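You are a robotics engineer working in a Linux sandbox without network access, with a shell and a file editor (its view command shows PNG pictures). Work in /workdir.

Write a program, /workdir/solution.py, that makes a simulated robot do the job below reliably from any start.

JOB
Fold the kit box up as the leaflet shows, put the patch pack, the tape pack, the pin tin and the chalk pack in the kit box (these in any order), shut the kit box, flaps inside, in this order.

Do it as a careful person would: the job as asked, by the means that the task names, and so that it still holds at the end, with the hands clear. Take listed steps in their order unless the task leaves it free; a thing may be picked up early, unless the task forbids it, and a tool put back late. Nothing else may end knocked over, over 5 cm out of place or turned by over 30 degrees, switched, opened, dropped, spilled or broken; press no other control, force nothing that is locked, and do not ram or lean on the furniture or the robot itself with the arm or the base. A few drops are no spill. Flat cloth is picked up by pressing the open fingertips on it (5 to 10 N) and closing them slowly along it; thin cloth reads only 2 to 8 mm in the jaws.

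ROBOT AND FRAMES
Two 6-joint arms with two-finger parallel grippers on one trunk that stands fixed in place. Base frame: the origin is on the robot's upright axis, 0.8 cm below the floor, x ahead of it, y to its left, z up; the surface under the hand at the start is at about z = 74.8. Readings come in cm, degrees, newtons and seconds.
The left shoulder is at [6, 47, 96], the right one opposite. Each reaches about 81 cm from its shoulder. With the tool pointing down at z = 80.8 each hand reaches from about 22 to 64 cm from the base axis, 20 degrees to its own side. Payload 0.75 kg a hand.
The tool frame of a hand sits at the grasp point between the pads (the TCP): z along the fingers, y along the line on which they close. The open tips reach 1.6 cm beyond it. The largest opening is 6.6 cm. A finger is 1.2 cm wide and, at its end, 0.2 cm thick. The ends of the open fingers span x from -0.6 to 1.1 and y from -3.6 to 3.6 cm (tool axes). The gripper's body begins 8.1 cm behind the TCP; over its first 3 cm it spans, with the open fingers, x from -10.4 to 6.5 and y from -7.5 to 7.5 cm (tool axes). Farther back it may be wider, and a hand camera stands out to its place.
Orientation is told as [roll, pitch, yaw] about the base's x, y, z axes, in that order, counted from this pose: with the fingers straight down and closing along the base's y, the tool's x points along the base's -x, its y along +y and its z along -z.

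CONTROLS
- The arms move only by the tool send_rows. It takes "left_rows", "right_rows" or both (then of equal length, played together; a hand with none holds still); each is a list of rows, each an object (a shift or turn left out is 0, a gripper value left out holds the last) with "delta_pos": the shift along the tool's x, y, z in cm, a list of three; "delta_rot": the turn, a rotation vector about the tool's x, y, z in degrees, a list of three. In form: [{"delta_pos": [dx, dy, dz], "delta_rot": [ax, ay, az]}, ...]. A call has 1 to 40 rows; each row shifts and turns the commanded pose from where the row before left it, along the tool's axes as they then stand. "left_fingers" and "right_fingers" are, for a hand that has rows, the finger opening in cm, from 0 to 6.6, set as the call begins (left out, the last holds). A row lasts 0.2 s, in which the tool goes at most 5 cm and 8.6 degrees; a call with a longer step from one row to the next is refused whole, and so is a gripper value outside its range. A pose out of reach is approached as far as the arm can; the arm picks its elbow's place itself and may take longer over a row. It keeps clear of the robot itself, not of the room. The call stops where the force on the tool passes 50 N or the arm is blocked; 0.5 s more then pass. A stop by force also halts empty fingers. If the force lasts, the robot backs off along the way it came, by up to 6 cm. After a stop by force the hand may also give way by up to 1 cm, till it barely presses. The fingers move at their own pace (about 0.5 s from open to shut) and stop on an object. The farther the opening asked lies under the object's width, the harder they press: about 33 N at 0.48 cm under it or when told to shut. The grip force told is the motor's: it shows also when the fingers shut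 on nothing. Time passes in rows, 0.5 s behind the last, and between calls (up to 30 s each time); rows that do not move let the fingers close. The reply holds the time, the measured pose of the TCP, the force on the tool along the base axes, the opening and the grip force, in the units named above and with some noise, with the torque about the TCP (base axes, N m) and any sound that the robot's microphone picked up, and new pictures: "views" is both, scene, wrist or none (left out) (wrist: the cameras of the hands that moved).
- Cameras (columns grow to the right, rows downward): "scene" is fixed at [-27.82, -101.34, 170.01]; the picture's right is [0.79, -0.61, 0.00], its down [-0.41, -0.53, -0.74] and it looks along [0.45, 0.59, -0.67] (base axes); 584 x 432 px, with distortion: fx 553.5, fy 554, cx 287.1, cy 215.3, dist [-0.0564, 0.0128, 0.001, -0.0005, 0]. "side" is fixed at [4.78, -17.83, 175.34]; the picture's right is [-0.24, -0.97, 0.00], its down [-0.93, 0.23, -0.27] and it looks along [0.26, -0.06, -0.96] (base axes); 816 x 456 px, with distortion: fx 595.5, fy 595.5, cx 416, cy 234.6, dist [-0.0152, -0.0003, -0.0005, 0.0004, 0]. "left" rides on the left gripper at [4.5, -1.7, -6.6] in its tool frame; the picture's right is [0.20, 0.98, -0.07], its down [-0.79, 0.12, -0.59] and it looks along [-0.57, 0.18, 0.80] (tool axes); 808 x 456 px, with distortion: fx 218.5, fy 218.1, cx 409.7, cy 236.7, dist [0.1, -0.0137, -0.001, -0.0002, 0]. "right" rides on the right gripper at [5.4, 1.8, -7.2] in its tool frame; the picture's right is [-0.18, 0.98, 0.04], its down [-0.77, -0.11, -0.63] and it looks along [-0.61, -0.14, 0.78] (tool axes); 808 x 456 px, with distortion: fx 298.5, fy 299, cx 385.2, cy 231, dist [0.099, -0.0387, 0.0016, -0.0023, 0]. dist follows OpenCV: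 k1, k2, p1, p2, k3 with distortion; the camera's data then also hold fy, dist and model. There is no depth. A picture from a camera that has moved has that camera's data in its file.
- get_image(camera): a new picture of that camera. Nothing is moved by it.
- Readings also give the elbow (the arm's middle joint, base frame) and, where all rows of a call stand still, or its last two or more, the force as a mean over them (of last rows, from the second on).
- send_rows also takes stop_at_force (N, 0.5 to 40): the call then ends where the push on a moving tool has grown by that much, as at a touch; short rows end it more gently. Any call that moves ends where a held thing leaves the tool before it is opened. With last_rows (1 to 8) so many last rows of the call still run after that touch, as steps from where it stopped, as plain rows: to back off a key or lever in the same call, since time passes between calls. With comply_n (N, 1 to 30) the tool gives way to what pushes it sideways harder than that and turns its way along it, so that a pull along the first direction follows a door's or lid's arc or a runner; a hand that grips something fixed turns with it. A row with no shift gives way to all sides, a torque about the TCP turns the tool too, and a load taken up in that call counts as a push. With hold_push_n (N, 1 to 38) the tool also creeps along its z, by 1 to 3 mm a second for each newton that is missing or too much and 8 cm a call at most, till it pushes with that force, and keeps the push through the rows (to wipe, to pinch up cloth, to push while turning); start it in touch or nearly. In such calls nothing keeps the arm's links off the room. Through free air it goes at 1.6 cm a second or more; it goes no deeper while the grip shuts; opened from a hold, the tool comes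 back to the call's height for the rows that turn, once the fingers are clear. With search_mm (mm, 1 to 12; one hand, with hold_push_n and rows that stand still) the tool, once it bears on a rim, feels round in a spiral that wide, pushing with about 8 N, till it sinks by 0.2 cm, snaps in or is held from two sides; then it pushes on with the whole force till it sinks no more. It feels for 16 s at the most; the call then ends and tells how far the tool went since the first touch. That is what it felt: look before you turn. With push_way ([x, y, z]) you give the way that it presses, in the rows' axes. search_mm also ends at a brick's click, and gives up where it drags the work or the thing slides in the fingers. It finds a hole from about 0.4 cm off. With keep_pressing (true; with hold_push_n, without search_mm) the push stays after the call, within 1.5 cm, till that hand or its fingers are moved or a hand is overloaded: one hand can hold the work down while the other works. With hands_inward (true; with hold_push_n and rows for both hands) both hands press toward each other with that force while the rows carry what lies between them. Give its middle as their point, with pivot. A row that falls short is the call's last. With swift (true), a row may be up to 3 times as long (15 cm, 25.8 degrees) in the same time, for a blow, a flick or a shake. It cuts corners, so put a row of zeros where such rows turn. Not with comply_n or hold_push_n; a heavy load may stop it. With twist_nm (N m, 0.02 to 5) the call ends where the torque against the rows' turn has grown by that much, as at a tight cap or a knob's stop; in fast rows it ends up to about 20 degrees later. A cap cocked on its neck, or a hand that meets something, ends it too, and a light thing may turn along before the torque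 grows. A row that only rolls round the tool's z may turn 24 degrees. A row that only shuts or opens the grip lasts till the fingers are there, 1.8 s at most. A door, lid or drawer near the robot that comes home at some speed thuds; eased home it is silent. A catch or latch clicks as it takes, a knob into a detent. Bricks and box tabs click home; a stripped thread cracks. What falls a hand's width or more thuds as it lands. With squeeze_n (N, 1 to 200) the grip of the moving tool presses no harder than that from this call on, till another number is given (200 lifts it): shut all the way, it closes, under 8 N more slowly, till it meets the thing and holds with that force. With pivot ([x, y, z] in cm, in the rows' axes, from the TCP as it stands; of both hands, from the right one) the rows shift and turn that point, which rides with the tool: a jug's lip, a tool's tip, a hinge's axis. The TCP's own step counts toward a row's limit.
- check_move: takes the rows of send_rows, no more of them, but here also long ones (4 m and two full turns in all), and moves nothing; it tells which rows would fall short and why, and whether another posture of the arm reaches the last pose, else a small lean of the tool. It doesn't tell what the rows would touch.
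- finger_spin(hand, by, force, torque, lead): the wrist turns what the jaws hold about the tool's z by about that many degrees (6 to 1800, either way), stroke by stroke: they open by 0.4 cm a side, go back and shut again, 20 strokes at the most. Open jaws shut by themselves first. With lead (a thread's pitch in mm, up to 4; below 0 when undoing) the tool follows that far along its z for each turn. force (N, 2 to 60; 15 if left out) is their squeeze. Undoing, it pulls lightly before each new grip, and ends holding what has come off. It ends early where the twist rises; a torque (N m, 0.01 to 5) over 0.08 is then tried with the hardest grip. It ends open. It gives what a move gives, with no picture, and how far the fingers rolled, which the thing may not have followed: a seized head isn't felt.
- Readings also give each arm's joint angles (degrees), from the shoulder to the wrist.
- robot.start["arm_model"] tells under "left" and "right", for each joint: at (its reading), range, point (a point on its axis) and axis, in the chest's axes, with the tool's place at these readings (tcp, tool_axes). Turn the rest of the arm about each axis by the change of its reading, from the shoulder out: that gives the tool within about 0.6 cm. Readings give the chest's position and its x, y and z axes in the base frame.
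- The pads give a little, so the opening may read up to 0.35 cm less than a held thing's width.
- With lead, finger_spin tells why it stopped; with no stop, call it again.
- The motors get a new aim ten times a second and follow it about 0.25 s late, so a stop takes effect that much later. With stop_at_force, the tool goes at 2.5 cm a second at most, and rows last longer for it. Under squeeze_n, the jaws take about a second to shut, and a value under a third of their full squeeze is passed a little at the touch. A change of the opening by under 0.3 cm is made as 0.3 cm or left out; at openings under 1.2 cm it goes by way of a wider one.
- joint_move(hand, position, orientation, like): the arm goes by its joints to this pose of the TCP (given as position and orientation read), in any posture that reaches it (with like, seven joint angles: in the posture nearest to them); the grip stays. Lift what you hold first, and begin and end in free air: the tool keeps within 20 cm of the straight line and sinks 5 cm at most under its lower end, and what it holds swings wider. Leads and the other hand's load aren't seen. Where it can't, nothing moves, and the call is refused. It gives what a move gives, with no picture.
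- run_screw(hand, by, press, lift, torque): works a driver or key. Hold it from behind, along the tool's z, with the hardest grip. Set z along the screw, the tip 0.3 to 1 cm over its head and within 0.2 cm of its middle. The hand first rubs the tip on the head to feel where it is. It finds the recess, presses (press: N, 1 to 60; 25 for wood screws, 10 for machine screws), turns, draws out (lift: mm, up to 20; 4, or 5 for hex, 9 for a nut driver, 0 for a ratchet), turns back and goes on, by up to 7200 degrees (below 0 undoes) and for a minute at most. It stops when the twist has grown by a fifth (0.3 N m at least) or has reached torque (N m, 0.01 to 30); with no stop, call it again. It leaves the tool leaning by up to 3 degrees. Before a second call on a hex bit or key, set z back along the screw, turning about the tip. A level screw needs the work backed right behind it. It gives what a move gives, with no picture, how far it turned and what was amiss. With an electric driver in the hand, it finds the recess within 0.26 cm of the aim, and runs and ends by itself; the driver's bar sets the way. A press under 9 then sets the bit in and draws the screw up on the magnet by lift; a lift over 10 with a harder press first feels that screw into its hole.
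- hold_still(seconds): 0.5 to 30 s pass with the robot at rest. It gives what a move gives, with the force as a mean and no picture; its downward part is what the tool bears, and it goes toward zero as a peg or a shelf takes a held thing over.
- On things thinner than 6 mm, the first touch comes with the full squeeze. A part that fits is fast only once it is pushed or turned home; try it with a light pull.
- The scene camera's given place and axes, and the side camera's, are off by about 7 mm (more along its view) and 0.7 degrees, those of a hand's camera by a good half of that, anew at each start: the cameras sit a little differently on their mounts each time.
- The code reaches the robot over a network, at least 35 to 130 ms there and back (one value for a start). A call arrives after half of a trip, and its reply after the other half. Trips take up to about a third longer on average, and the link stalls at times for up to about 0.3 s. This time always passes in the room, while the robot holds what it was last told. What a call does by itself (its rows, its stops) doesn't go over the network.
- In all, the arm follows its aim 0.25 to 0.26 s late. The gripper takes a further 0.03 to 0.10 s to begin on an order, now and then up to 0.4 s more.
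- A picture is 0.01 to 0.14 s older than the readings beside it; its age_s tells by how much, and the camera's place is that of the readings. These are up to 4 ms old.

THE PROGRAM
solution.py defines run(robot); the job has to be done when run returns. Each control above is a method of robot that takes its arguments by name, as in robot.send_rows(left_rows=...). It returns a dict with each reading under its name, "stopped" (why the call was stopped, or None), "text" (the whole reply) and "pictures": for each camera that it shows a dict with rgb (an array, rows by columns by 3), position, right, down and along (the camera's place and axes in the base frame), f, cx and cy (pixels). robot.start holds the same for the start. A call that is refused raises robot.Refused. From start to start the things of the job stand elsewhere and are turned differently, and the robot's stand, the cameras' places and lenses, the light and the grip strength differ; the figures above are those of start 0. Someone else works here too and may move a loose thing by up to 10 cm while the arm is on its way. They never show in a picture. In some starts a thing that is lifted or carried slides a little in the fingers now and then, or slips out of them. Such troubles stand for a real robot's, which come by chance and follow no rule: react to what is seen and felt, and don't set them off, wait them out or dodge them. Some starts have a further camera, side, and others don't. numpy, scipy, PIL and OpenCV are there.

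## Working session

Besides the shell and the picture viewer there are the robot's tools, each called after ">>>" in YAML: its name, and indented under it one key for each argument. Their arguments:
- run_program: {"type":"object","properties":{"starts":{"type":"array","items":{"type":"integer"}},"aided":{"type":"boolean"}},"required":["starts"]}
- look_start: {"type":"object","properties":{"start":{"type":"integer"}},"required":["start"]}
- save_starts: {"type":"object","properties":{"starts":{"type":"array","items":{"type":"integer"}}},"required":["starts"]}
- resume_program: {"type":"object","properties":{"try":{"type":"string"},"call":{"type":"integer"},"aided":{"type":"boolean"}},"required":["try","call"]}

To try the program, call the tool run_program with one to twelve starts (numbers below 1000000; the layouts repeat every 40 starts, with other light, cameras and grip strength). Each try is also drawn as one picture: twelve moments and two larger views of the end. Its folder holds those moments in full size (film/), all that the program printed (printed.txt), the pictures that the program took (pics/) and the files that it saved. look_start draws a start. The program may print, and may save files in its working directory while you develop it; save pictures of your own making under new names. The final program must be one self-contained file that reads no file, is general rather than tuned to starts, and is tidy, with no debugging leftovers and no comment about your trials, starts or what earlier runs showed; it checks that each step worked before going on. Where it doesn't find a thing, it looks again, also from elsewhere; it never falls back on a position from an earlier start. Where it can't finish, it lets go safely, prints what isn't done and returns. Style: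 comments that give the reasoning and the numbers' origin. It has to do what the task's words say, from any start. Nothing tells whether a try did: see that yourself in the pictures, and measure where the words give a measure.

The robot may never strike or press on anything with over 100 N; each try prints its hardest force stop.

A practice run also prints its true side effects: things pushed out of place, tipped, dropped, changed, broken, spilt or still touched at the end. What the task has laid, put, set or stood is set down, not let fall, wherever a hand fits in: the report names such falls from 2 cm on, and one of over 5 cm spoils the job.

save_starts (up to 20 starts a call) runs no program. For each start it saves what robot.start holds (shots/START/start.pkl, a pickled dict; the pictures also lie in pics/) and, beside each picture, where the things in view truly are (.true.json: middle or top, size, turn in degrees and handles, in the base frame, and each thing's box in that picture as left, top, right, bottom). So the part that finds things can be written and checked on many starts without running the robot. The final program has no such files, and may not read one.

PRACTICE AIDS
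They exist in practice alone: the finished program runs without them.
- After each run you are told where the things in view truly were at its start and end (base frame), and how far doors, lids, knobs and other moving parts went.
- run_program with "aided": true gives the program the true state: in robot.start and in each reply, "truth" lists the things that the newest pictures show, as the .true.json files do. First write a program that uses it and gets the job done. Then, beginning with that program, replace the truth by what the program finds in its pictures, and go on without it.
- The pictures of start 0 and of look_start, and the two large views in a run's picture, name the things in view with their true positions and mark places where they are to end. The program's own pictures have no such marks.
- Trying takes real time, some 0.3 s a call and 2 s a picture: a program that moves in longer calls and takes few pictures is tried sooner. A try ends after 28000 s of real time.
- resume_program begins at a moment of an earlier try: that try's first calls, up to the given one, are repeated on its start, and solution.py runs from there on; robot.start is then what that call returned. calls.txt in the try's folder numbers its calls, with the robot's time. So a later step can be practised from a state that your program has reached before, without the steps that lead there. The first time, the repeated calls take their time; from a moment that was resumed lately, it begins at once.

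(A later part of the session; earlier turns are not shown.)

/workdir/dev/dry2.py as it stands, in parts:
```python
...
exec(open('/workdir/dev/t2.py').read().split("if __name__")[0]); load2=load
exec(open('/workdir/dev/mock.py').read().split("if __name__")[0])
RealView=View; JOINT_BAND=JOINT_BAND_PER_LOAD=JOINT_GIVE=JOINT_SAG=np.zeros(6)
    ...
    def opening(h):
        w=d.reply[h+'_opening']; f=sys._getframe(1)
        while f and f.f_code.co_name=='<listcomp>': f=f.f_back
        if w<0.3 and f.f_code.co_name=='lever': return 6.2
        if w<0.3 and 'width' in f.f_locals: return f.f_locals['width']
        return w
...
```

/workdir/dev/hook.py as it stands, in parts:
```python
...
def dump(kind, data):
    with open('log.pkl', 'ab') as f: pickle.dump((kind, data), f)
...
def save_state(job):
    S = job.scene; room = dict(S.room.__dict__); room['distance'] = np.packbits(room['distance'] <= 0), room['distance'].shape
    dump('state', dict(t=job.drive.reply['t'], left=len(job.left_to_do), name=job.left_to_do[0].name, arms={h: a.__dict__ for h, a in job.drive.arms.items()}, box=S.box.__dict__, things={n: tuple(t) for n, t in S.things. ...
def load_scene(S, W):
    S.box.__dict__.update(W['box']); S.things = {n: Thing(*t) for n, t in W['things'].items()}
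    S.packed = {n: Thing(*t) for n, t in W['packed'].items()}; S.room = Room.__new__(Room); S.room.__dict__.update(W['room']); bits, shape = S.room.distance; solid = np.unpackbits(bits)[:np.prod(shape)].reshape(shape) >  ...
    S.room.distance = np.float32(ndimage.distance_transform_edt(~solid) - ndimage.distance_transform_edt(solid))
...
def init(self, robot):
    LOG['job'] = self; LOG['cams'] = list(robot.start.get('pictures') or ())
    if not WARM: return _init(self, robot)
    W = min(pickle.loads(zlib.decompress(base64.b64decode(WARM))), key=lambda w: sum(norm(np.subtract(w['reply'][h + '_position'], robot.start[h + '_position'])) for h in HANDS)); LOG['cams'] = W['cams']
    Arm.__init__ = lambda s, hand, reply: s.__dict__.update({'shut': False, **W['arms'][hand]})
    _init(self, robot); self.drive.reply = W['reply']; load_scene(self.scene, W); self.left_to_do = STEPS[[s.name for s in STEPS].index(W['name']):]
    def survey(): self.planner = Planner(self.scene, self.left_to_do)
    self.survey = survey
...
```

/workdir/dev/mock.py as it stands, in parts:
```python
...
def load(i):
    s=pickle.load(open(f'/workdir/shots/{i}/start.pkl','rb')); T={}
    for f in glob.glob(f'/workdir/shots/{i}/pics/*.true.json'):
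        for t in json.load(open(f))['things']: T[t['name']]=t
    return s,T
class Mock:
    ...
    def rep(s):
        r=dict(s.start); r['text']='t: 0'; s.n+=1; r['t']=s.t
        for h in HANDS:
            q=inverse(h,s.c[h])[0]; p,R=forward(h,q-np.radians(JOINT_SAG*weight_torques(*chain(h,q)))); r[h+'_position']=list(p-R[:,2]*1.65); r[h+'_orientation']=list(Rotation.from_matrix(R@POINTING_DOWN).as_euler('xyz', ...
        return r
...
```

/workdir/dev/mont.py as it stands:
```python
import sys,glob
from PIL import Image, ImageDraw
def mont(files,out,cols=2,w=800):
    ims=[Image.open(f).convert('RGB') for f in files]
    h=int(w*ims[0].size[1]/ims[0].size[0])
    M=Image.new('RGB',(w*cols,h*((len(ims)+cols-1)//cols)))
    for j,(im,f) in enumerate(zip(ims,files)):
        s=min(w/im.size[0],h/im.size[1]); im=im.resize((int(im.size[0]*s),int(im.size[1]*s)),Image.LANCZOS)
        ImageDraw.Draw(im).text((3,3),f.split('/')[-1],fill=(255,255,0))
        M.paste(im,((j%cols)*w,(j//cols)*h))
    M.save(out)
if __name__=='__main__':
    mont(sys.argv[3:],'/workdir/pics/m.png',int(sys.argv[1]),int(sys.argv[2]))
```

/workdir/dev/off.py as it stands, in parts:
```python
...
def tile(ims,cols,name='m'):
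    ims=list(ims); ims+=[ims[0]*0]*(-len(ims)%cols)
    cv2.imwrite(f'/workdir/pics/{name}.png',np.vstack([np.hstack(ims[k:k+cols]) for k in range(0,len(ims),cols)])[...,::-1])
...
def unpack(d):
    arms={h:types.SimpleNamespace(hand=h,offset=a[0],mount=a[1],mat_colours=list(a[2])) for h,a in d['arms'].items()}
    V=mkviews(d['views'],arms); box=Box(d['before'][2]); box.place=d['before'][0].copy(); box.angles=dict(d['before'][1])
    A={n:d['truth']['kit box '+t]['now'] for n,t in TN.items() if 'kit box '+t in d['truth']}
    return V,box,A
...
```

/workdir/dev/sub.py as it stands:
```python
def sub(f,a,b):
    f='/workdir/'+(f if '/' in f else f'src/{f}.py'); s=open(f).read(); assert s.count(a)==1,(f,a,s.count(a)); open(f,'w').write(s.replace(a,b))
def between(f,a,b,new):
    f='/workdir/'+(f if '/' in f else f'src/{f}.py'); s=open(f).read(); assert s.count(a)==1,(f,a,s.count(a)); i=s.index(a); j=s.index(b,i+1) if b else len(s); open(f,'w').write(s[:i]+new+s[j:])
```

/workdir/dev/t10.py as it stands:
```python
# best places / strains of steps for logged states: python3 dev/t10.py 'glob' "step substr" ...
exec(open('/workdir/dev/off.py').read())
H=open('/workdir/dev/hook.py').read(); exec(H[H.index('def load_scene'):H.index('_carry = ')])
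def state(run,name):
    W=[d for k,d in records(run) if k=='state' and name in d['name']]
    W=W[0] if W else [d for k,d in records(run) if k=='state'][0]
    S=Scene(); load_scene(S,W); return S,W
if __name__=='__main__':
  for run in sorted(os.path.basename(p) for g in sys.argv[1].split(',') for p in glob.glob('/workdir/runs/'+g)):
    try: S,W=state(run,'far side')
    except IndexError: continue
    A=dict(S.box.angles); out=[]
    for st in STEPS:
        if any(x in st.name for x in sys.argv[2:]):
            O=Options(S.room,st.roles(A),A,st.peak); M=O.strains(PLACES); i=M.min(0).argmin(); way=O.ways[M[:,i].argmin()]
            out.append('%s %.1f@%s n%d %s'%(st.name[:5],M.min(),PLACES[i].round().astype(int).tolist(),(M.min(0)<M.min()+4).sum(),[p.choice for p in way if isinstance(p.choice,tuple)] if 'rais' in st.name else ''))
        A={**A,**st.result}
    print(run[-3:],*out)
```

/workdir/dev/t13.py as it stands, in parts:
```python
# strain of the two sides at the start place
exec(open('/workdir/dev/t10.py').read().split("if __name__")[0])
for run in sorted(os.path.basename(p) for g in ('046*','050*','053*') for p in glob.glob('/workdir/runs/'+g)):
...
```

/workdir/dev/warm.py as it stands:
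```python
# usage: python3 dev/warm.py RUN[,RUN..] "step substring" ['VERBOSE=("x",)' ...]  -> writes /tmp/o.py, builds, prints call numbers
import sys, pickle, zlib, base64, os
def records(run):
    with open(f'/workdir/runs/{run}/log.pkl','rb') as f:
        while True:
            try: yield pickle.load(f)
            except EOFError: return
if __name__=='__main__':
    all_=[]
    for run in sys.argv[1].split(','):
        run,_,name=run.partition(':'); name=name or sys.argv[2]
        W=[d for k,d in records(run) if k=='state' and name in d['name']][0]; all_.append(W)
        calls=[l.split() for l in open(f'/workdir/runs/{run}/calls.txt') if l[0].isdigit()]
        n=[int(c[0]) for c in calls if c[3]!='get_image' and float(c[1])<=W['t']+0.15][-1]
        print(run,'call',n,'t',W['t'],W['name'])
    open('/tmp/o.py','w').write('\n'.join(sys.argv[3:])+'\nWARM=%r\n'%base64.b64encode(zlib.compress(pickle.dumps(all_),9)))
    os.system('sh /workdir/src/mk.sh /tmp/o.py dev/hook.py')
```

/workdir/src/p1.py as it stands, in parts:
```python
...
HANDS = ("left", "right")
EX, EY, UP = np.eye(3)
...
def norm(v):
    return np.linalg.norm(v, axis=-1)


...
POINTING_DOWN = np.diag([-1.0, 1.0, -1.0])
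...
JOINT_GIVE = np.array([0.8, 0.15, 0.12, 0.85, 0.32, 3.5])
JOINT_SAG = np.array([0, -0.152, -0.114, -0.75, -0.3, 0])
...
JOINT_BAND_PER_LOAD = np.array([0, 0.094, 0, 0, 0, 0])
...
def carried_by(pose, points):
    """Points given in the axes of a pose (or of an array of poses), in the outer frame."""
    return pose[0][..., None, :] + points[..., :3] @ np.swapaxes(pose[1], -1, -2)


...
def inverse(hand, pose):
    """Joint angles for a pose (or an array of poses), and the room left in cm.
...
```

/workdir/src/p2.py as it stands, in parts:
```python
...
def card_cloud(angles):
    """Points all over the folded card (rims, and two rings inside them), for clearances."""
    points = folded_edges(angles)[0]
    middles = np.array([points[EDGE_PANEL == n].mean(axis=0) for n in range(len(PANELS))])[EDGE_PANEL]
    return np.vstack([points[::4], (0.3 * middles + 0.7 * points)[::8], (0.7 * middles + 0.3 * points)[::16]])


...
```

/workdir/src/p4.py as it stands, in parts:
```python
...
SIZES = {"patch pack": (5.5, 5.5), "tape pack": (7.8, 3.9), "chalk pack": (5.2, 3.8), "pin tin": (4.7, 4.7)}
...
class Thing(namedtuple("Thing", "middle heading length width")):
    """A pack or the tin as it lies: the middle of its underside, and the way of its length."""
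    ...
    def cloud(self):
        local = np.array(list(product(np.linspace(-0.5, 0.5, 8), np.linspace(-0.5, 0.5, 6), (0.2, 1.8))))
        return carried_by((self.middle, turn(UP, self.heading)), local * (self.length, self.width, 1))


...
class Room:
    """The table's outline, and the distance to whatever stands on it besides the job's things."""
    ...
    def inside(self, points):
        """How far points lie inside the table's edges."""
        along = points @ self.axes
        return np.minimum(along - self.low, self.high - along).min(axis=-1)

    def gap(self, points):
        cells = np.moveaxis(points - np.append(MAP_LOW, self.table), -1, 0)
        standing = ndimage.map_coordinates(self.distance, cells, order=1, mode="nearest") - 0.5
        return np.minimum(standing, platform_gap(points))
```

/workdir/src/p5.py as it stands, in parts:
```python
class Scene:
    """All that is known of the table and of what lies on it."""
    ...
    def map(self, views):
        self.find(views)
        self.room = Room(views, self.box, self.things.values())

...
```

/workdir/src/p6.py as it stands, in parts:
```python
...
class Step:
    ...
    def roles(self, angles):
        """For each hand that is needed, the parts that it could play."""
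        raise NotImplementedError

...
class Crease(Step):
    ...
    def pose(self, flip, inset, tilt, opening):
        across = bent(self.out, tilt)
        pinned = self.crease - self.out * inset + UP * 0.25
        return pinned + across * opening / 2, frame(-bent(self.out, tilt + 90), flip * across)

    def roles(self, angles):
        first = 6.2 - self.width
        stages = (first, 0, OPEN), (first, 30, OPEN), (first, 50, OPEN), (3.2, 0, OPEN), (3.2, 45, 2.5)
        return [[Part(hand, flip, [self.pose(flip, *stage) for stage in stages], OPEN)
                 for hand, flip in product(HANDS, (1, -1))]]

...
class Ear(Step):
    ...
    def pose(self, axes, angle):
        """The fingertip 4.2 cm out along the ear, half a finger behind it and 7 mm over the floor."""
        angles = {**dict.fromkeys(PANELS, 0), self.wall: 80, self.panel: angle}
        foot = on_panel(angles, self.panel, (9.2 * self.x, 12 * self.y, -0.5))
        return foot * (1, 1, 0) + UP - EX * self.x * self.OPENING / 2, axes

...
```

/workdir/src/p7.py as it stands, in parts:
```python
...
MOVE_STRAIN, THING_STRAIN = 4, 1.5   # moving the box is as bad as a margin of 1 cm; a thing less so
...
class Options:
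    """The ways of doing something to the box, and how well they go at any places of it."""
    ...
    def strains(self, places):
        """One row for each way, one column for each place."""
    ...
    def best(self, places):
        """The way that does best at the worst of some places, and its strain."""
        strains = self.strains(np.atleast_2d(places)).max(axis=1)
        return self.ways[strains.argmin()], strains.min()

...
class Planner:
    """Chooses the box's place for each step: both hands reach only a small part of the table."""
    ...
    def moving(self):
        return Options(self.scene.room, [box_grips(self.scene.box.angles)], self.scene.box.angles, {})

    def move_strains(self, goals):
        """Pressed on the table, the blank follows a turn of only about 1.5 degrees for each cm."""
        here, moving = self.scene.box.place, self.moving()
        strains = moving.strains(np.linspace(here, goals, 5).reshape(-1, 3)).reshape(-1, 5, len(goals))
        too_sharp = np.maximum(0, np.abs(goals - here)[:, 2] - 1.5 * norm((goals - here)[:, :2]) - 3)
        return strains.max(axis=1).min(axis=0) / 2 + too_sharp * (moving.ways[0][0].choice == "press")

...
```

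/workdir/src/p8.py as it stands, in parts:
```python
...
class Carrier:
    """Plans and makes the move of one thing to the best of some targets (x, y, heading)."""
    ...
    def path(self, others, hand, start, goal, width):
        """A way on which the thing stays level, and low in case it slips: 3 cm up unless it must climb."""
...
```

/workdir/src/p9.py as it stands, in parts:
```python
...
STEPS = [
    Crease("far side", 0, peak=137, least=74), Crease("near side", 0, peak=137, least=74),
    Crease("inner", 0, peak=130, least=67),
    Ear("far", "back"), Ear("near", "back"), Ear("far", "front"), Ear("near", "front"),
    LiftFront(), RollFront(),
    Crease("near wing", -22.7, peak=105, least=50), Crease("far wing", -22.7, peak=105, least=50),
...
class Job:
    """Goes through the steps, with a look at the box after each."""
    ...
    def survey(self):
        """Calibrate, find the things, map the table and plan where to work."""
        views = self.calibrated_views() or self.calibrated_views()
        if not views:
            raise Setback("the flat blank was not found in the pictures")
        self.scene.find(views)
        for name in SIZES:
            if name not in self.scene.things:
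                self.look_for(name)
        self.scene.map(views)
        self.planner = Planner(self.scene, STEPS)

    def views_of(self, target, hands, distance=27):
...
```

```bash
cd /workdir && python3 - <<'E'
import sys; sys.path.insert(0,'dev')
from sub import *
sub('p9','''        self.planner = Planner(self.scene, STEPS)
''','''        # The blank is best moved by a standing wall: begin with the side that can be folded where it lies.
        self.left_to_do[:2] = sorted(STEPS[:2], key=lambda side: Options(
            self.scene.room, side.roles(self.box.angles), self.box.angles, side.peak).best(self.box.place)[1])
        self.planner = Planner(self.scene, self.left_to_do)
''')
sub('p7','''        return strains.max(axis=1).min(axis=0) / 2 + too_sharp * (moving.ways[0][0].choice == "press")''',
'''        return strains.max(axis=1).min(axis=0) / 2 + (MOVE_STRAIN + too_sharp) * (moving.ways[0][0].choice == "press")''')
s=open('dev/hook.py').read()
s=s.replace("left=len(job.left_to_do),","left=[x.name for x in job.left_to_do],")
s=s.replace("self.left_to_do = STEPS[[s.name for s in STEPS].index(W['name']):]","self.left_to_do = STEPS[[s.name for s in STEPS].index(W['name']):] if type(W['left']) is int else [s for n in W['left'] for s in STEPS if s.name == n]")
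open('dev/hook.py','w').write(s)
E
cat > dev/dry3.py <<'E'
# kinematic dry run of the whole job on logged first states: python3 dev/dry3.py RUN..
exec(open('/workdir/dev/t10.py').read().split("if __name__")[0])
exec(open('/workdir/dev/mock.py').read().split("if __name__")[0])
JOINT_BAND=JOINT_BAND_PER_LOAD=JOINT_GIVE=JOINT_SAG=np.zeros(6)
View=lambda *a:None; seems_moved=lambda *a:False; track=refit=lambda *a:1
_close=Carrier.close_in
def close_in(self):
    p=_close(self); print(' %s%.0f%s'%(p.hand[0].upper(),p.strain,'' if self.level>self.scene.box.table else '>%d,%d'%tuple(p.target[:2]))); return p
Carrier.close_in=close_in
_ready=Job.make_ready
def make_ready(self,step):
    _ready(self,step); s=self.planner.options[step].best(self.box.place)[1]
    if s>8: print(' !%d'%s)
Job.make_ready=make_ready
def dry(run):
    global print
    st=int(run.split('start')[1]); W=next(d for k,d in records(run) if k=='state')
    m=Mock(st%40); job=Job(m); load_scene(job.scene,W); job.box.clicked=True; job.scene.find=lambda *a,**k:list(SIZES); job.scene.map=lambda v:0
    job.calibrated_views=lambda:[1]; d=job.drive
    d.push=lambda h:-d.arms[h].force[2]/0.7
    def opening(h):
        w=d.reply[h+'_opening']; f=sys._getframe(1)
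        while f and f.f_code.co_name=='<listcomp>': f=f.f_back
        if w<0.3 and f.f_code.co_name=='lever': return 6.2
        if w<0.3 and 'width' in f.f_locals: return f.f_locals['width']
        return w
    d.opening=opening; t0=time.time(); out=[]; pr=print; print=lambda *a:out.append(' '.join(map(str,a)))
    try: job.run()
    except Setback as e: print('  FAIL',e)
    print=pr
    import re
    s=''.join(o.strip()+' ' if o.startswith(' ') else '<'+''.join(x[:2] for x in o.split()[-2:])+'>' for o in out)
    s=re.sub(r'moving the box to \[(.*?)\]',lambda m:'M(%s)'%','.join(str(int(float(x))) for x in m[1].split(',')),s); s=re.sub(r'setting the (\w\w)\w* \w* aside ',r'\1:',s); s=re.sub(r'(<\w*>)+(<\w*>)',r'\2',s)
    print(st,'t%d cpu%d'%(m.t,time.time()-t0),s[:700],flush=True); return job
if __name__=='__main__':
    for run in sys.argv[1:]: dry(run)
E
cat > dev/dry.sh <<'E'
# dry runs on one logged run per layout (or those named)
cd /workdir; R="$@"
[ -z "$R" ] && R=$(python3 - <<'P'
import glob,os
D={}
for p in sorted(glob.glob('/workdir/runs/*/log.txt')):
    r=p.split('/')[-2]; s=open(p).read()
    if 'calibrate' in s and 'folding up' in s: D[int(r.split('start')[1])%40]=r
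print(*[D[k] for k in sorted(D)])
P
)
echo $R | tr ' ' '\n' | OMP_NUM_THREADS=1 xargs -P 2 -n 1 python3 dev/dry3.py 2>&1
E
time sh dev/dry.sh
```

```text
Traceback (most recent call last):
  File "/workdir/dev/dry3.py", line 36, in <module>
    for run in sys.argv[1:]: dry(run)
                             ~~~^^^^^
  File "/workdir/dev/dry3.py", line 17, in dry
    st=int(run.split('start')[1]); W=next(d for k,d in records(run) if k=='state')
                                     ~~~~^^^^^^^^^^^^^^^^^^^^^^^^^^^^^^^^^^^^^^^^^
StopIteration
123 t1298 cpu20 <fasi>M(40,-22,-7) <baea>pa:L4>32,23 ch:L4>34,33 M(40,0,7) <fawi>M(36,-6,-15) <tapa>L2 <piti>M(36,6,-22) L7 <papa>L2 <chpa>L2 <wiin>M(36,-2,-37) <thli>
80 t1438 cpu22 <nesi>M(40,-36,-15) <baea>pi:L5>36,33 ch:L8>40,51 pa:R13>58,-7 M(34,-8,15) <frea>ta:R12>56,3 M(38,2,7) <fawi>M(36,-6,-15) <tapa>R7 <piti>M(34,2,-15) L2 <papa>R3 <chpa>L3 <wiin>M(34,-6,-30) <thli>
124 t1338 cpu22 <fasi>ta:L5>34,27 <nesi>M(42,-24,-15) <baea>pa:L6>42,19 pi:L6>56,11 M(40,-4,15) <newi>M(48,-4,-15) <thli>M(38,2,15) <tapa>L2 <piti>L2 <papa>L1 <chpa>L3 <wiin>M(38,-4,-30) <thli>
125 t1308 cpu20 <fasi>ch:L3>28,21 <thin>M(38,-10,30) <frea>pa:L3>54,21 M(44,0,-7) <thli>M(44,-2,7) <tapa>L2 <piti>M(34,2,-30) L2 <papa>L1 <chpa>L2 <thli>
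Traceback (most recent call last):
  File "/workdir/dev/dry3.py", line 36, in <module>
    for run in sys.argv[1:]: dry(run)
                             ~~~^^^^^
  File "/workdir/dev/dry3.py", line 17, in dry
    st=int(run.split('start')[1]); W=next(d for k,d in records(run) if k=='state')
                                     ~~~~^^^^^^^^^^^^^^^^^^^^^^^^^^^^^^^^^^^^^^^^^
StopIteration
48 t1336 cpu21 <nesi>M(40,-20,0) <baea>pi:L2>36,21 M(38,-4,7) <fawi>M(36,-6,-15) <tapa>R6>40,11 L1 <piti>M(36,4,-37) L2 <papa>L2 <chpa>L2 <thli>
126 t1538 cpu30 <thin>M(42,-30,-15) <baea>M(34,-24,15) <frea>M(32,-16,30) !29 <frea>pi:L6>44,39 pa:R24>44,-59 ta:R26>32,-61 M(42,2,15) !11 <frwa>!14 <frwa>!16 <newi>M(48,-18,-37) <thtu>M(34,-16,7) <tapa>M(32,-12,-15) !11 R2 <piti>M(44,-2,45) !11 L8 <papa>M(38,14,-7) !16 R12>32,-11 !16 R6>32,-11 !16 R6>32,-11 !16 R6>32,-11 !16 R6>32,-11 !16 R6>32,-11 FAIL packing the patch pack did not succeed 
129 t1336 cpu21 <baea>ch:L2>28,17 pa:L5>30,27 M(38,-6,7) <fawi>M(38,-4,-15) <thli>M(38,2,15) <tapa>L52>62,19 L3 <piti>L2 <papa>L2 <chpa>L1 <wiin>M(38,-4,-30) <thli>
130 t1318 cpu19 <fasi>ta:L5>34,35 <nesi>M(40,-20,0) <baea>pi:L5>30,25 M(38,-2,7) <fawi>M(36,-6,-15) <tapa>L2 <piti>M(34,2,-30) L2 <papa>L1 <chpa>L1 <thli>
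91 t1346 cpu19 <fasi>M(42,-24,-15) <baea>pa:L4>36,29 ch:L14>42,59 M(38,-6,15) <fawi>M(38,-4,-15) <thli>M(38,2,15) <tapa>L6 <piti>L2 <papa>L2 <chpa>L2 <wiin>M(38,-4,-30) <thli>
57 t1314 cpu19 <fasi>pi:L4>52,25 M(40,-20,-7) <baea>ta:L5>34,45 M(38,0,0) <fawi>M(36,-6,-15) <tapa>L2 <piti>M(34,2,-30) L2 <papa>L2 <chpa>L1 <thli>
105 t1068 cpu24 <fasi>pi:L5>40,37 M(36,-16,0) <baea>pa:L9>38,59 M(38,0,0) <fawi>M(36,-6,-15) <tapa>no way was found to carry the tape pack no way was found to carry the tape pack no way was found to carry the tape pack no way was found to carry the tape pack no way was found to carry the tape pack no way was found to carry the tape pack FAIL packing the tape pack did not succeed 
70 t1357 cpu21 <fasi>pa:L3>32,23 <nesi>M(40,-20,0) <baea>ta:L3>54,21 pi:L6>42,21 M(38,-2,0) <frea>ch:L7>64,31 <fawi>M(36,-6,-15) <tapa>L1 <piti>M(34,2,-30) L2 <papa>L2 <chpa>L1 <thli>
113 t1304 cpu20 <nesi>M(40,-24,-7) <baea>pa:L4>34,33 pi:L6>28,23 ta:L13>62,13 M(40,2,-7) <thli>M(30,-2,0) <tapa>L3 <piti>L2 <papa>L3 <chpa>L1 <wiin>M(38,-2,-37) <thli>
real	2m35.477s
user	4m44.897s
sys	0m5.168s
```

```bash
cd /workdir && sed -n '/^def map_grid/,$p' src/p4.py | head -90; cat > dev/t14.py <<'E'
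# draw room maps: python3 dev/t14.py RUN..
exec(open('/workdir/dev/t10.py').read().split("if __name__")[0])
ims=[]
for run in sys.argv[1:]:
    run,_,name=run.partition(':')
    S,W=state(run,name); k=3
    X,Y=np.meshgrid(np.arange(85,10,-1/k),np.arange(70,-75,-1/k),indexing='ij'); P=np.stack([X,Y,X*0+S.box.table],-1)
    im=np.full(X.shape+(3,),90,np.uint8); im[S.room.inside(P)>0]=(200,220,200)
    for z,c in ((1,(255,150,150)),(6,(230,80,80)),(14,(150,0,0))): im[S.room.gap(P+UP*z)<=0]=c
    for h,c in (('left',(0,0,255)),('right',(0,140,0))):
        r=inverse(h,(P,POINTING_DOWN))[1]; im[np.abs(r)<0.15]=c
    px=lambda p:(int((70-p[1])*k),int((85-p[0])*k))
    for p in carried_by(S.box.pose(),card_cloud(S.box.angles)): cv2.circle(im,px(p),1,(160,120,60),-1)
    for n,t in S.things.items():
        for p in t.cloud(): cv2.circle(im,px(p),1,(0,0,0),-1)
        cv2.putText(im,n[:2],px(t.middle+[0,-4,0]),0,0.45,(0,0,160),1)
    cv2.putText(im,run[4:],(3,14),0,0.45,(255,255,255),1); ims.append(im)
    print(run,{n[:2]:(t.middle[:2].round().astype(int).tolist(),round(t.heading)) for n,t in S.things.items()})
tile(ims,2)
E
OMP_NUM_THREADS=1 python3 dev/t14.py 053_start126 050_start105 053_start129 050_start80
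```

```text
def map_grid(cell, height):
    x, y = np.meshgrid(*(np.arange(low, high, cell) for low, high in zip(MAP_LOW, MAP_HIGH)), indexing="ij")
    return np.dstack([x, y, np.full_like(x, height, float)])


def votes(views, names, cell, heights):
    """For each mark and map cell, the share of the views that show it there at all heights.

    Steep views count most. Where no view reaches, the share is 0.
    """
    grids = [np.float32(map_grid(cell, height)) for height in heights]
    marked, seen = dict.fromkeys(names, 0.0), 0.03
    for view in views:
        pixels = [np.float32(view.pixels(grid)) for grid in grids]
        sight = np.float32(view.pose()[0]) - grids[0]
        weight = (sight[..., 2] / norm(sight)) ** 4 * np.all([sample(view.clear, p) for p in pixels], axis=0)
        seen = seen + weight
        for name in names:
            marked[name] += weight * np.all([sample(np.uint8(view.marks[name]), p) for p in pixels], axis=0)
    return {name: marked[name] / seen for name in names}


def blobs(mask, cell):
    """Map points of each blob in a mask, and of each pair of them: a label parts a pack in two."""
    labels, _ = ndimage.label(ndimage.binary_opening(ndimage.binary_closing(mask)))
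    parts = [np.float32(MAP_LOW + (np.argwhere(labels[window] == number) + [w.start for w in window]) * cell)
             for number, window in enumerate(ndimage.find_objects(labels), start=1)]
    parts = [part for part in parts if len(part) * cell ** 2 > 1.5]
    return parts + [np.vstack(pair) for pair in combinations(parts, 2) if norm(pair[0][0] - pair[1][0]) < 9]


def find_things(views, expected, level, within, cell=0.2):
    """For each name in `expected`, the blob of its colour that is most like it and nearest.

    A spot belongs to a pack's footprint where its colour shows both near the bottom and
    at the top, which takes the side faces out of slanting views.
    """
    shares = votes(views, list(product(list(SIZES)[:3], (0, 1))), cell, [level + 1.8, level + 0.6])
    shares.update(votes(views, [("pin tin", 0), ("pin tin", 1), "mat"], cell, [level + 2.1]))
    circle = about(2, np.linspace(0, 2 * np.pi, 24, endpoint=False))[:, :2, 0]
    found = {}
    for name in expected:
        (length, width), tin, least = SIZES[name], name == "pin tin", 1.0
        for strict, points in [(s, blob) for s in (0, 1) for blob in blobs(shares[name, s] > 0.5, cell)]:
            middle, sides, heading = cv2.minAreaRect(points)
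            filled = cv2.contourArea(cv2.convexHull(points)) / np.prod(sides)
            long, short = (np.sort(sides)[::-1] + cell / 2) / (TIN_LABEL if tin else 1)
            thing = Thing(np.append(middle, level), heading + 90 * (sides[0] < sides[1]), long, short)
            away = norm(thing.middle - expected[name])
            # Round a pack there is the mat, and round the label the tin, which is just as green.
            ring = (middle + circle * (2.1 if tin else thing.radius + 0.7) - MAP_LOW) / cell
            not_green = 1 - ndimage.map_coordinates(shares["mat"], ring.T, order=1).mean()
            cost = (1.2 * (abs(np.log(long / length)) + abs(np.log(short / width))) + 0.05 * (1 - strict)
                    + 2 * abs(filled - (0.82 if tin else 0.93)) + away / 70 + not_green * (0.8 if tin else 0.2))
            free = all(norm(thing.middle - t.middle) > 2.5 for n, t in found.items() if n != name)
            if cost < least and away < within and free:
                found[name], least = thing, cost
    return found


def platform_gap(points):
    """Distance to the slab that carries the arms (x under 18, z 77 to 84, from check_move).

    The robot keeps its command clear of it, and that of a pressing hand lies 2 cm below the hand.
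    """
    ahead, off_level = points[..., 0] - 18.7, np.abs(points[..., 2] - 81.5) - 4.5
    return np.where((ahead > 0) & (off_level > 0), np.hypot(ahead, off_level), np.maximum(ahead, off_level))


class Room:
    """The table's outline, and the distance to whatever stands on it besides the job's things."""

    def __init__(self, views, box, things):
        self.table = box.table
        ground = map_grid(1, box.table)
        share = votes(views, ["mat"], 0.5, [box.table])["mat"]
        share = ndimage.minimum_filter(ndimage.median_filter(share, 3), 2)[::2, ::2]
        from_above = first_card_hit(box.angles, UP * 999, box.to_box(ground).reshape(-1, 3))
        taken = np.isfinite(from_above).reshape(share.shape)
        for points in [carried_by(box.pose(), card_cloud(box.angles))] + [t.cloud() for t in things]:
            taken |= cKDTree(points).query(ground)[0] < 1.7
        labels, _ = ndimage.label(ndimage.binary_opening((share > 0.5) | taken, iterations=2))
        open_mat = (labels == np.bincount(labels[taken]).argmax()) & ~taken

        # The table's edges and the leaflet's foot all run the same two ways.
        slope = np.gradient(ndimage.gaussian_filter(np.maximum(share, taken), 1.5))
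        telling = ~ndimage.binary_dilation(taken, iterations=3) & (ground[..., 0] > 22)
        self.axes = turn(UP, np.angle(np.sum(telling * (slope[0] + 1j * slope[1]) ** 4), deg=True) / 4)[:, :2]
        along = ground[open_mat] @ self.axes
        self.low, self.high = np.percentile(along, [0.2, 99.8], axis=0)
053_start126 {'pa': ([52, -5], 63), 'ta': ([62, -10], 34), 'pi': ([44, 8], 135), 'ch': ([63, 14], 27)}
050_start105 {'pa': ([47, 10], 63), 'ta': ([56, 5], 79), 'ch': ([38, 28], 151), 'pi': ([38, 9], 45)}
053_start129 {'pa': ([48, 7], 90), 'ta': ([58, 16], 94), 'ch': ([35, 8], 135), 'pi': ([38, 21], 45)}
050_start80 {'pa': ([54, -12], 45), 'ta': ([49, -2], 90), 'ch': ([33, -6], 31), 'pi': ([36, 6], 135)}
```

View /workdir/pics/m.png

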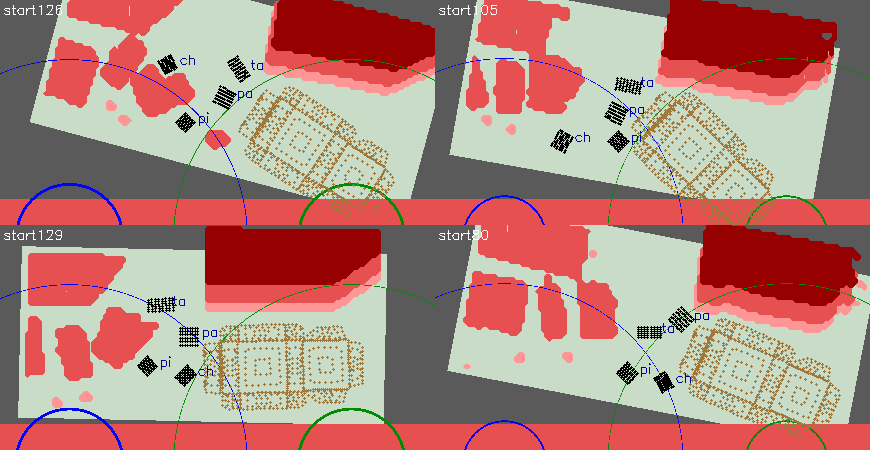

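```bash
cd /workdir && cat > /tmp/x.py <<'E'
exec(open('/workdir/dev/off.py').read()); exec(open('/workdir/dev/mock.py').read().split("if __name__")[0])
import collections
C=collections.Counter()
for i in range(40):
    s,T=load(i); z=T['kit box']['middle'][2]-0.15
    allt=[t for f in glob.glob(f'/workdir/shots/{i}/pics/*.true.json') for t in json.load(open(f))['things']]
    o={(t['name'],tuple(np.round(t.get('middle',t.get('top'))[:2]).astype(int).tolist())) for t in allt if not t['name'].startswith('kit box') and t['name'] not in SIZES and 'leaflet' not in t['name']}
    C.update({n for n,p in o})
    far={n[:2]:round(max(inverse(h,(np.array([*T[n]['middle'][:2],z+.4]),POINTING_DOWN))[1] for h in HANDS)) for n in SIZES if n in T}
    a=[x for x in o if x[1][1]<24]; b={n:v for n,v in far.items() if v<-4}
    if a or b: print(i,a,b)
print(C)
E
python3 /tmp/x.py
```

```text
Traceback (most recent call last):
  File "/tmp/x.py", line 5, in <module>
    s,T=load(i); z=T['kit box']['middle'][2]-0.15
                   ~~~~~~~~~~~~^^^^^^^^^^
KeyError: 'middle'
```

```bash
cd /workdir && python3 -c "
import json;print(json.load(open('shots/6/pics/'+[f for f in __import__('os').listdir('shots/6/pics') if 'scene' in f and 'true' in f][0]))['things'][0])"
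```

```text
{'name': 'kit box', 'centre': [37.3, -30.7, 73.3], 'size': [17.3, 16.3, 0.3], 'yaw': 146.0, 'tilt': 0, 'foot_top_z': [73.1, 73.4], 'box': [218, 212, 314, 281]}
```

```bash
cd /workdir && sed -i "s/'middle'/'centre'/g" /tmp/x.py && python3 /tmp/x.py
```

```text
3 [] {'pi': -9}
6 [('side wall', (52, 14)), ('side wall', (57, 17))] {'ta': -7}
8 [] {'ta': -8}
11 [('side wall', (50, 22))] {'ta': -9}
15 [('side wall', (52, 22))] {}
20 [] {'ta': -5}
22 [] {'ch': -6}
23 [] {'ch': -5}
32 [] {'ch': -6}
34 [] {'pa': -5, 'pi': -7}
38 [] {'pa': -5}
Counter({'side wall': 28, 'slotted block': 14, 'rod collar': 3, 'reel rod': 3, 'dispenser base': 1, 'rod block': 1})
```

```bash
cd /workdir && ls shots/6/pics shots/25/pics | head -30; python3 dev/mont.py 2 500 shots/6/pics/*scene.png shots/25/pics/*scene.png
```

```text
shots/25/pics:
000_left.json
000_left.png
000_left.true.json
000_right.json
000_right.png
000_right.true.json
000_scene.json
000_scene.png
000_scene.true.json
000_side.json
000_side.png
000_side.true.json

shots/6/pics:
000_left.json
000_left.png
000_left.true.json
000_right.json
000_right.png
000_right.true.json
000_scene.json
000_scene.png
000_scene.true.json
000_side.json
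000_side.png
000_side.true.json
```

View /workdir/pics/m.png

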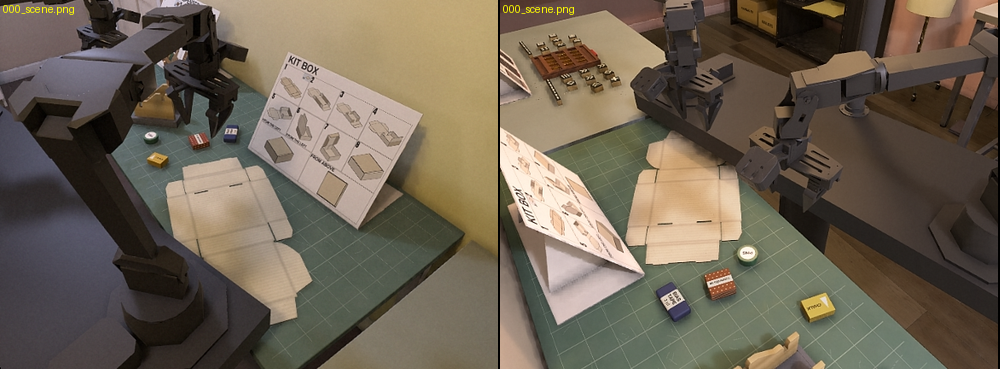

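```bash
cd /workdir && cat dev/t8.py | head -30; sed -n 30,60p dev/off.py
```

```text
# things finder on the logged surveys: python3 dev/t8.py 'glob' [draw]
exec(open('/workdir/dev/off.py').read())
ims=[]
for run in sorted(os.path.basename(p) for g in sys.argv[1].split(',') for p in glob.glob('/workdir/runs/'+g)):
    F=[]
    for k,d in records(run):
        if k=='find' and len(d['views'])>15: F=[d]; break
    if not F: continue
    d=F[0]; V,box,A=unpack(d); S=Scene(); S.box=box; S.find(V)
    print(run,*['%s:%s'%(n[:2],'%.1f %.1fx%.1f'%(norm((S.things[n].middle-d['truth'][n]['centre'])[:2]),S.things[n].length,S.things[n].width) if n in S.things else 'NONE') for n in SIZES])
    if 'draw' in sys.argv:
        c=np.array(d['truth']['pin tin']['centre']); sh=votes(V,[('pin tin',0)],0.2,[box.table+2.1])[('pin tin',0)]; i,j=((c[:2]-MAP_LOW)/0.2).astype(int)
        ims.append(cv2.resize(np.dstack([np.uint8(sh[i-20:i+20,j-20:j+20]*255)]*3),(160,160),interpolation=0)); n=0
        for v in sorted(V,key=lambda v:-unit(v.pose()[0]-c)[2]):
            p=v.pixels(c[None]); 
            if sample(v.clear,p)[0] and n<5: n+=1; ims.append(cv2.resize(cv2.getRectSubPix(v.rgb,(80,80),tuple(p[0].tolist())),(160,160)))
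        ims+=[ims[0]*0]*(5-n)
if ims: tile(ims,6)
    p=_plan(self)
    if os.environ.get('V'): print(' plan',self.name,p.hand,p.pick[0],p.pick[1][:,2],p.target,round(p.strain,1))
    return p
Carrier.plan=plan
_travel=Pilot.travel
def travel(self,hand,pose,fingers=None):
    try: _travel(self,hand,pose,fingers)
    except Setback:
        for q in (self.drive.arms[hand].q,inverse(hand,pose)[0]):
            c,r=arm_spheres(hand,q,OPEN); S=self.scene; G=np.array([S.room.gap(c),S.card_and_things().query(c)[0],c[:,2]-S.box.table])-r
            print(' WAY',G.min(1),G.argmin(1),round(self.gap(hand,[q],OPEN),1),round(self.route(hand,pose,OPEN)[0],1))
        raise
Pilot.travel=travel
sys.path.insert(0,'/workdir/dev')
from warm import records
TN = {'front': 'front wall', 'rim': 'wall top', 'inner': 'inner wall', 'back': 'back wall', 'lid': 'lid', 'tuck': 'lid flap'}
for a, b in (('far', 'left'), ('near', 'right')):
    TN.update({a + ' side': b + ' side', a + ' front ear': b + ' front ear', a + ' back ear': b + ' back ear', a + ' wing': b + ' lid wing'})
def short(n): return ''.join(w[0] for w in n.split()) if ' ' in n else n[:2]
def unpack(d):
    arms={h:types.SimpleNamespace(hand=h,offset=a[0],mount=a[1],mat_colours=list(a[2])) for h,a in d['arms'].items()}
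    V=mkviews(d['views'],arms); box=Box(d['before'][2]); box.place=d['before'][0].copy(); box.angles=dict(d['before'][1])
    A={n:d['truth']['kit box '+t]['now'] for n,t in TN.items() if 'kit box '+t in d['truth']}
    return V,box,A
def drawn(v,box,scale=0.6,outline=True):
    im=v.rgb.copy(); im[v.clear==0]//=2
    if outline:
        for p in v.pixels(carried_by(box.pose(),silhouette(v,box)[1])): cv2.circle(im,tuple(np.clip(p,-999,9999).astype(int).tolist()),2,(255,0,255),-1)
    return cv2.resize(im,None,fx=scale,fy=scale,interpolation=cv2.INTER_AREA)
```

```bash
cd /workdir && python3 - <<'E'
import sys; sys.path.insert(0,'dev')
from sub import *
sub('dev/dry3.py',"W=next(d for k,d in records(run) if k=='state')\n    m=Mock(st%40); job=Job(m); load_scene(job.scene,W);","S=surveyed(run)\n    m=Mock(st%40); job=Job(m); job.scene.box.__dict__.update(S['box']); job.scene.things={n:Thing(*t) for n,t in S['things'].items()}; job.scene.room=Room.__new__(Room); job.scene.room.__dict__.update(S['room']);")
sub('dev/dry3.py',"def dry(run):","""def surveyed(run):
    import hashlib
    f='/tmp/sv_%s_%s.pkl'%(run,hashlib.md5((open('/workdir/src/p3.py').read()+open('/workdir/src/p4.py').read()).encode()).hexdigest()[:6])
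    if not os.path.exists(f):
        d=next(d for k,d in records(run) if k=='find' and len(d['views'])>15); V,box,A=unpack(d); S=Scene(); S.box=box; S.map(V)
        bad=[n for n in SIZES if n not in S.things or n in d['truth'] and norm((S.things[n].middle-d['truth'][n]['centre'])[:2])>1.2]
        if bad: print(run,'MISFOUND',bad)
        pickle.dump(dict(box=box.__dict__,things={n:tuple(t) for n,t in S.things.items()},room=S.room.__dict__),open(f,'wb'))
    return pickle.load(open(f,'rb'))
def dry(run):""")
sub('dev/dry3.py',"View=lambda *a:None; seems","seems")
sub('dev/dry3.py',"    global print\n","    global print,View\n")
sub('dev/dry3.py',"    job.calibrated_views=","    View=lambda *a:None; job.calibrated_views=")
sub('dev/dry.sh',"if 'calibrate' in s","if r>'050' and 'calibrate' in s")
sub('dev/dry.sh'," and 'folding up' in s:",":")
E
time sh dev/dry.sh
```

```text
122 t1345 cpu22 <nesi>M(40,-32,-7) <baea>ta:L9>58,11 pa:L6>34,21 ch:R10>56,1 M(40,-6,15) <fawi>M(36,-6,-15) <tapa>L4 <piti>M(34,2,-7) L2 <papa>L2 <chpa>L8 <wiin>M(38,-2,-37) <thli>
80 t1455 cpu22 <nesi>M(40,-36,-15) <baea>pi:L5>36,33 ta:R9>56,1 ch:L8>40,51 pa:R13>58,-9 M(34,-8,15) <frea>M(38,2,7) <fawi>M(36,-6,-15) <tapa>R8 <piti>M(34,2,-15) L2 <papa>R3 <chpa>L3 <wiin>M(34,-6,-30) <thli>
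123 t1319 cpu19 <fasi>M(40,-22,-7) <baea>pa:L4>32,25 ch:L7>56,19 M(40,0,7) <fawi>M(36,-6,-15) <tapa>L2 <piti>M(36,4,-15) L5 <papa>L2 <chpa>L1 <wiin>M(38,0,-37) <thli>
124 t1339 cpu19 <fasi>ta:L5>34,27 <nesi>M(42,-24,-15) <baea>pa:L5>42,19 pi:L6>58,11 M(40,-4,15) <newi>M(44,0,-7) <thli>M(38,2,15) <tapa>L2 <piti>L2 <papa>L1 <chpa>L3 <wiin>M(38,-4,-30) <thli>
125 t1300 cpu20 <fasi>ch:L3>28,21 <thin>M(38,-10,30) <frea>pa:L3>54,21 M(44,0,-7) <thli>M(44,-2,7) <tapa>L2 <piti>M(34,2,-30) L2 <papa>L1 <chpa>L2 <thli>
126 t1229 cpu22 <thin>M(42,-30,-15) <baea>pi:L8>44,39 ch:L7>40,23 pa:L23>48,53 M(36,-10,22) <frea>M(40,0,15) <newi>M(44,-2,-15) <thli>M(40,2,15) <tapa>WAY [16.38  4.47 17.38] [ 4 13 16] 4.5 -1.3 WAY [ 5.74 -1.3   9.39] [16  0 13] -1.3 -1.3 the right hand has no free way to [59.0, -11.0, 82.0] WAY [16.38  4.47 17.38] [ 4 13 16] 4.5 -1.3 WAY [ 5.74 -1.3   9.39] [16  0 13] -1.3 -1.3 the right hand has no free way to [59.0, -11.0, 82.0] WAY [16.38  4.47 17.38] [ 4 13 16] 4.5 -1.3 WAY [ 5.74 -1.3   9.39] [16  0 13] -1.3 -1.3 the right hand has no free way to [59.0, -11.0, 82.0] WAY [16.38  4.47 17.38] [ 4 13 16] 4.5 -1.3 WAY [ 5.74 -1.3   9.39] [16  0 13] -1.3 -1.3 the right hand has no free way to [59.0, -11.0,
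127 t1293 cpu19 <nesi>M(44,-20,-7) <thin>pi:L4>30,31 M(38,-10,30) <frea>M(46,2,-7) <thtu>M(38,2,15) <tapa>L2 <piti>L2 <papa>L2 <chpa>L1 <wiin>M(38,-4,-30) <thli>
48 t1344 cpu21 <nesi>M(40,-20,0) <baea>pi:L2>36,21 M(38,-4,7) <fawi>M(36,-6,-15) <tapa>R6>40,11 L1 <piti>M(36,4,-37) L2 <papa>L2 <chpa>L2 <thli>
129 t1346 cpu20 <baea>ch:L2>28,17 pa:L5>30,27 M(38,-6,7) <fawi>M(38,-4,-15) <thli>M(38,2,15) <tapa>L49>56,11 L2 <piti>L2 <papa>L2 <chpa>L1 <wiin>M(38,-2,-37) <thli>
130 t1321 cpu20 <fasi>ta:L5>34,35 <nesi>M(40,-20,0) <baea>pi:L6>30,25 M(40,-2,7) <frea>ch:L5>58,15 <fawi>M(36,-6,-15) <tapa>L2 <piti>M(34,2,-30) L2 <papa>L1 <chpa>L1 <thli>
91 t1351 cpu18 <fasi>M(42,-24,-15) <baea>pa:L4>36,29 ch:L14>42,35 M(38,-6,15) <fawi>M(38,-4,-15) <thli>M(38,2,15) <tapa>L6 <piti>L2 <papa>L2 <chpa>L3 <wiin>M(38,-4,-30) <thli>
57 t1299 cpu18 <fasi>ta:L3>54,25 pi:L5>34,41 M(40,-20,-7) <baea>ch:L2>42,29 M(38,4,0) <thli>M(40,0,15) <tapa>L1 <piti>L3 <papa>M(34,2,-30) L2 <chpa>L2 <thli>
050_start105 MISFOUND ['chalk pack']
105 t1068 cpu22 <fasi>pi:L5>40,37 M(36,-16,0) <baea>pa:L9>38,59 M(38,0,0) <fawi>M(36,-6,-15) <tapa>no way was found to carry the tape pack no way was found to carry the tape pack no way was found to carry the tape pack no way was found to carry the tape pack no way was found to carry the tape pack no way was found to carry the tape pack FAIL packing the tape pack did not succeed 
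70 t1349 cpu19 <fasi>pa:L3>32,23 <nesi>M(40,-20,0) <baea>ta:L3>54,21 pi:L6>30,33 M(38,-2,0) <frea>ch:L7>58,11 <fawi>M(36,-6,-15) <tapa>L1 <piti>M(34,2,-30) L3 <papa>L2 <chpa>L4 <thli>
113 t1311 cpu17 <nesi>M(40,-24,-7) <baea>pa:L4>38,35 pi:L3>30,25 ta:L13>62,13 M(40,2,-7) <thli>M(30,-2,0) <tapa>L3 <piti>L2 <papa>L2 <chpa>L2 <wiin>M(38,-2,-37) <thli>
real	3m7.423s
user	5m46.773s
sys	0m5.251s
```

```bash
cd /workdir && cat > /tmp/x.py <<'E'
exec(open('/workdir/dev/off.py').read()); exec(open('/workdir/dev/mock.py').read().split("if __name__")[0])
for run in sorted(os.path.basename(p) for g in ('050*','053*') for p in glob.glob('/workdir/runs/'+g)):
    st=int(run.split('start')[1]); s,T=load(st%40)
    d=next(d for k,d in records(run) if k=='find' and len(d['views'])>15); d0=next(d for k,d in records(run) if k=='find')
    o={n[:2]:(T[n]['centre'][:2],d0['truth'].get(n,{}).get('centre'),d['truth'][n]['centre'][:2]) for n in [*SIZES,'kit box'] if n in T and n in d['truth'] and norm(np.subtract(T[n]['centre'],d['truth'][n]['centre'])[:2])>1.2}
    if o or st==105: print(run,o,d['truth']['chalk pack']['centre'] if st==105 else '')
E
python3 /tmp/x.py; OMP_NUM_THREADS=1 python3 dev/t8.py 050_start105; python3 -c "
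import pickle,glob;print(pickle.load(open(glob.glob('/tmp/sv_050_start105*')[0],'rb'))['things']['chalk pack'])"
```

```text
050_start105 {} [36.9, 28.3, 75.8]
050_start105 pa:1.1 5.7x5.5 ta:1.0 7.8x3.8 ch:1.3 5.7x4.4 pi:1.1 4.7x4.5
(array([37.95999908, 27.62000084, 75.19941068]), 153.43495178222656, np.float64(5.734892463684082), np.float64(4.393251514434814))
```

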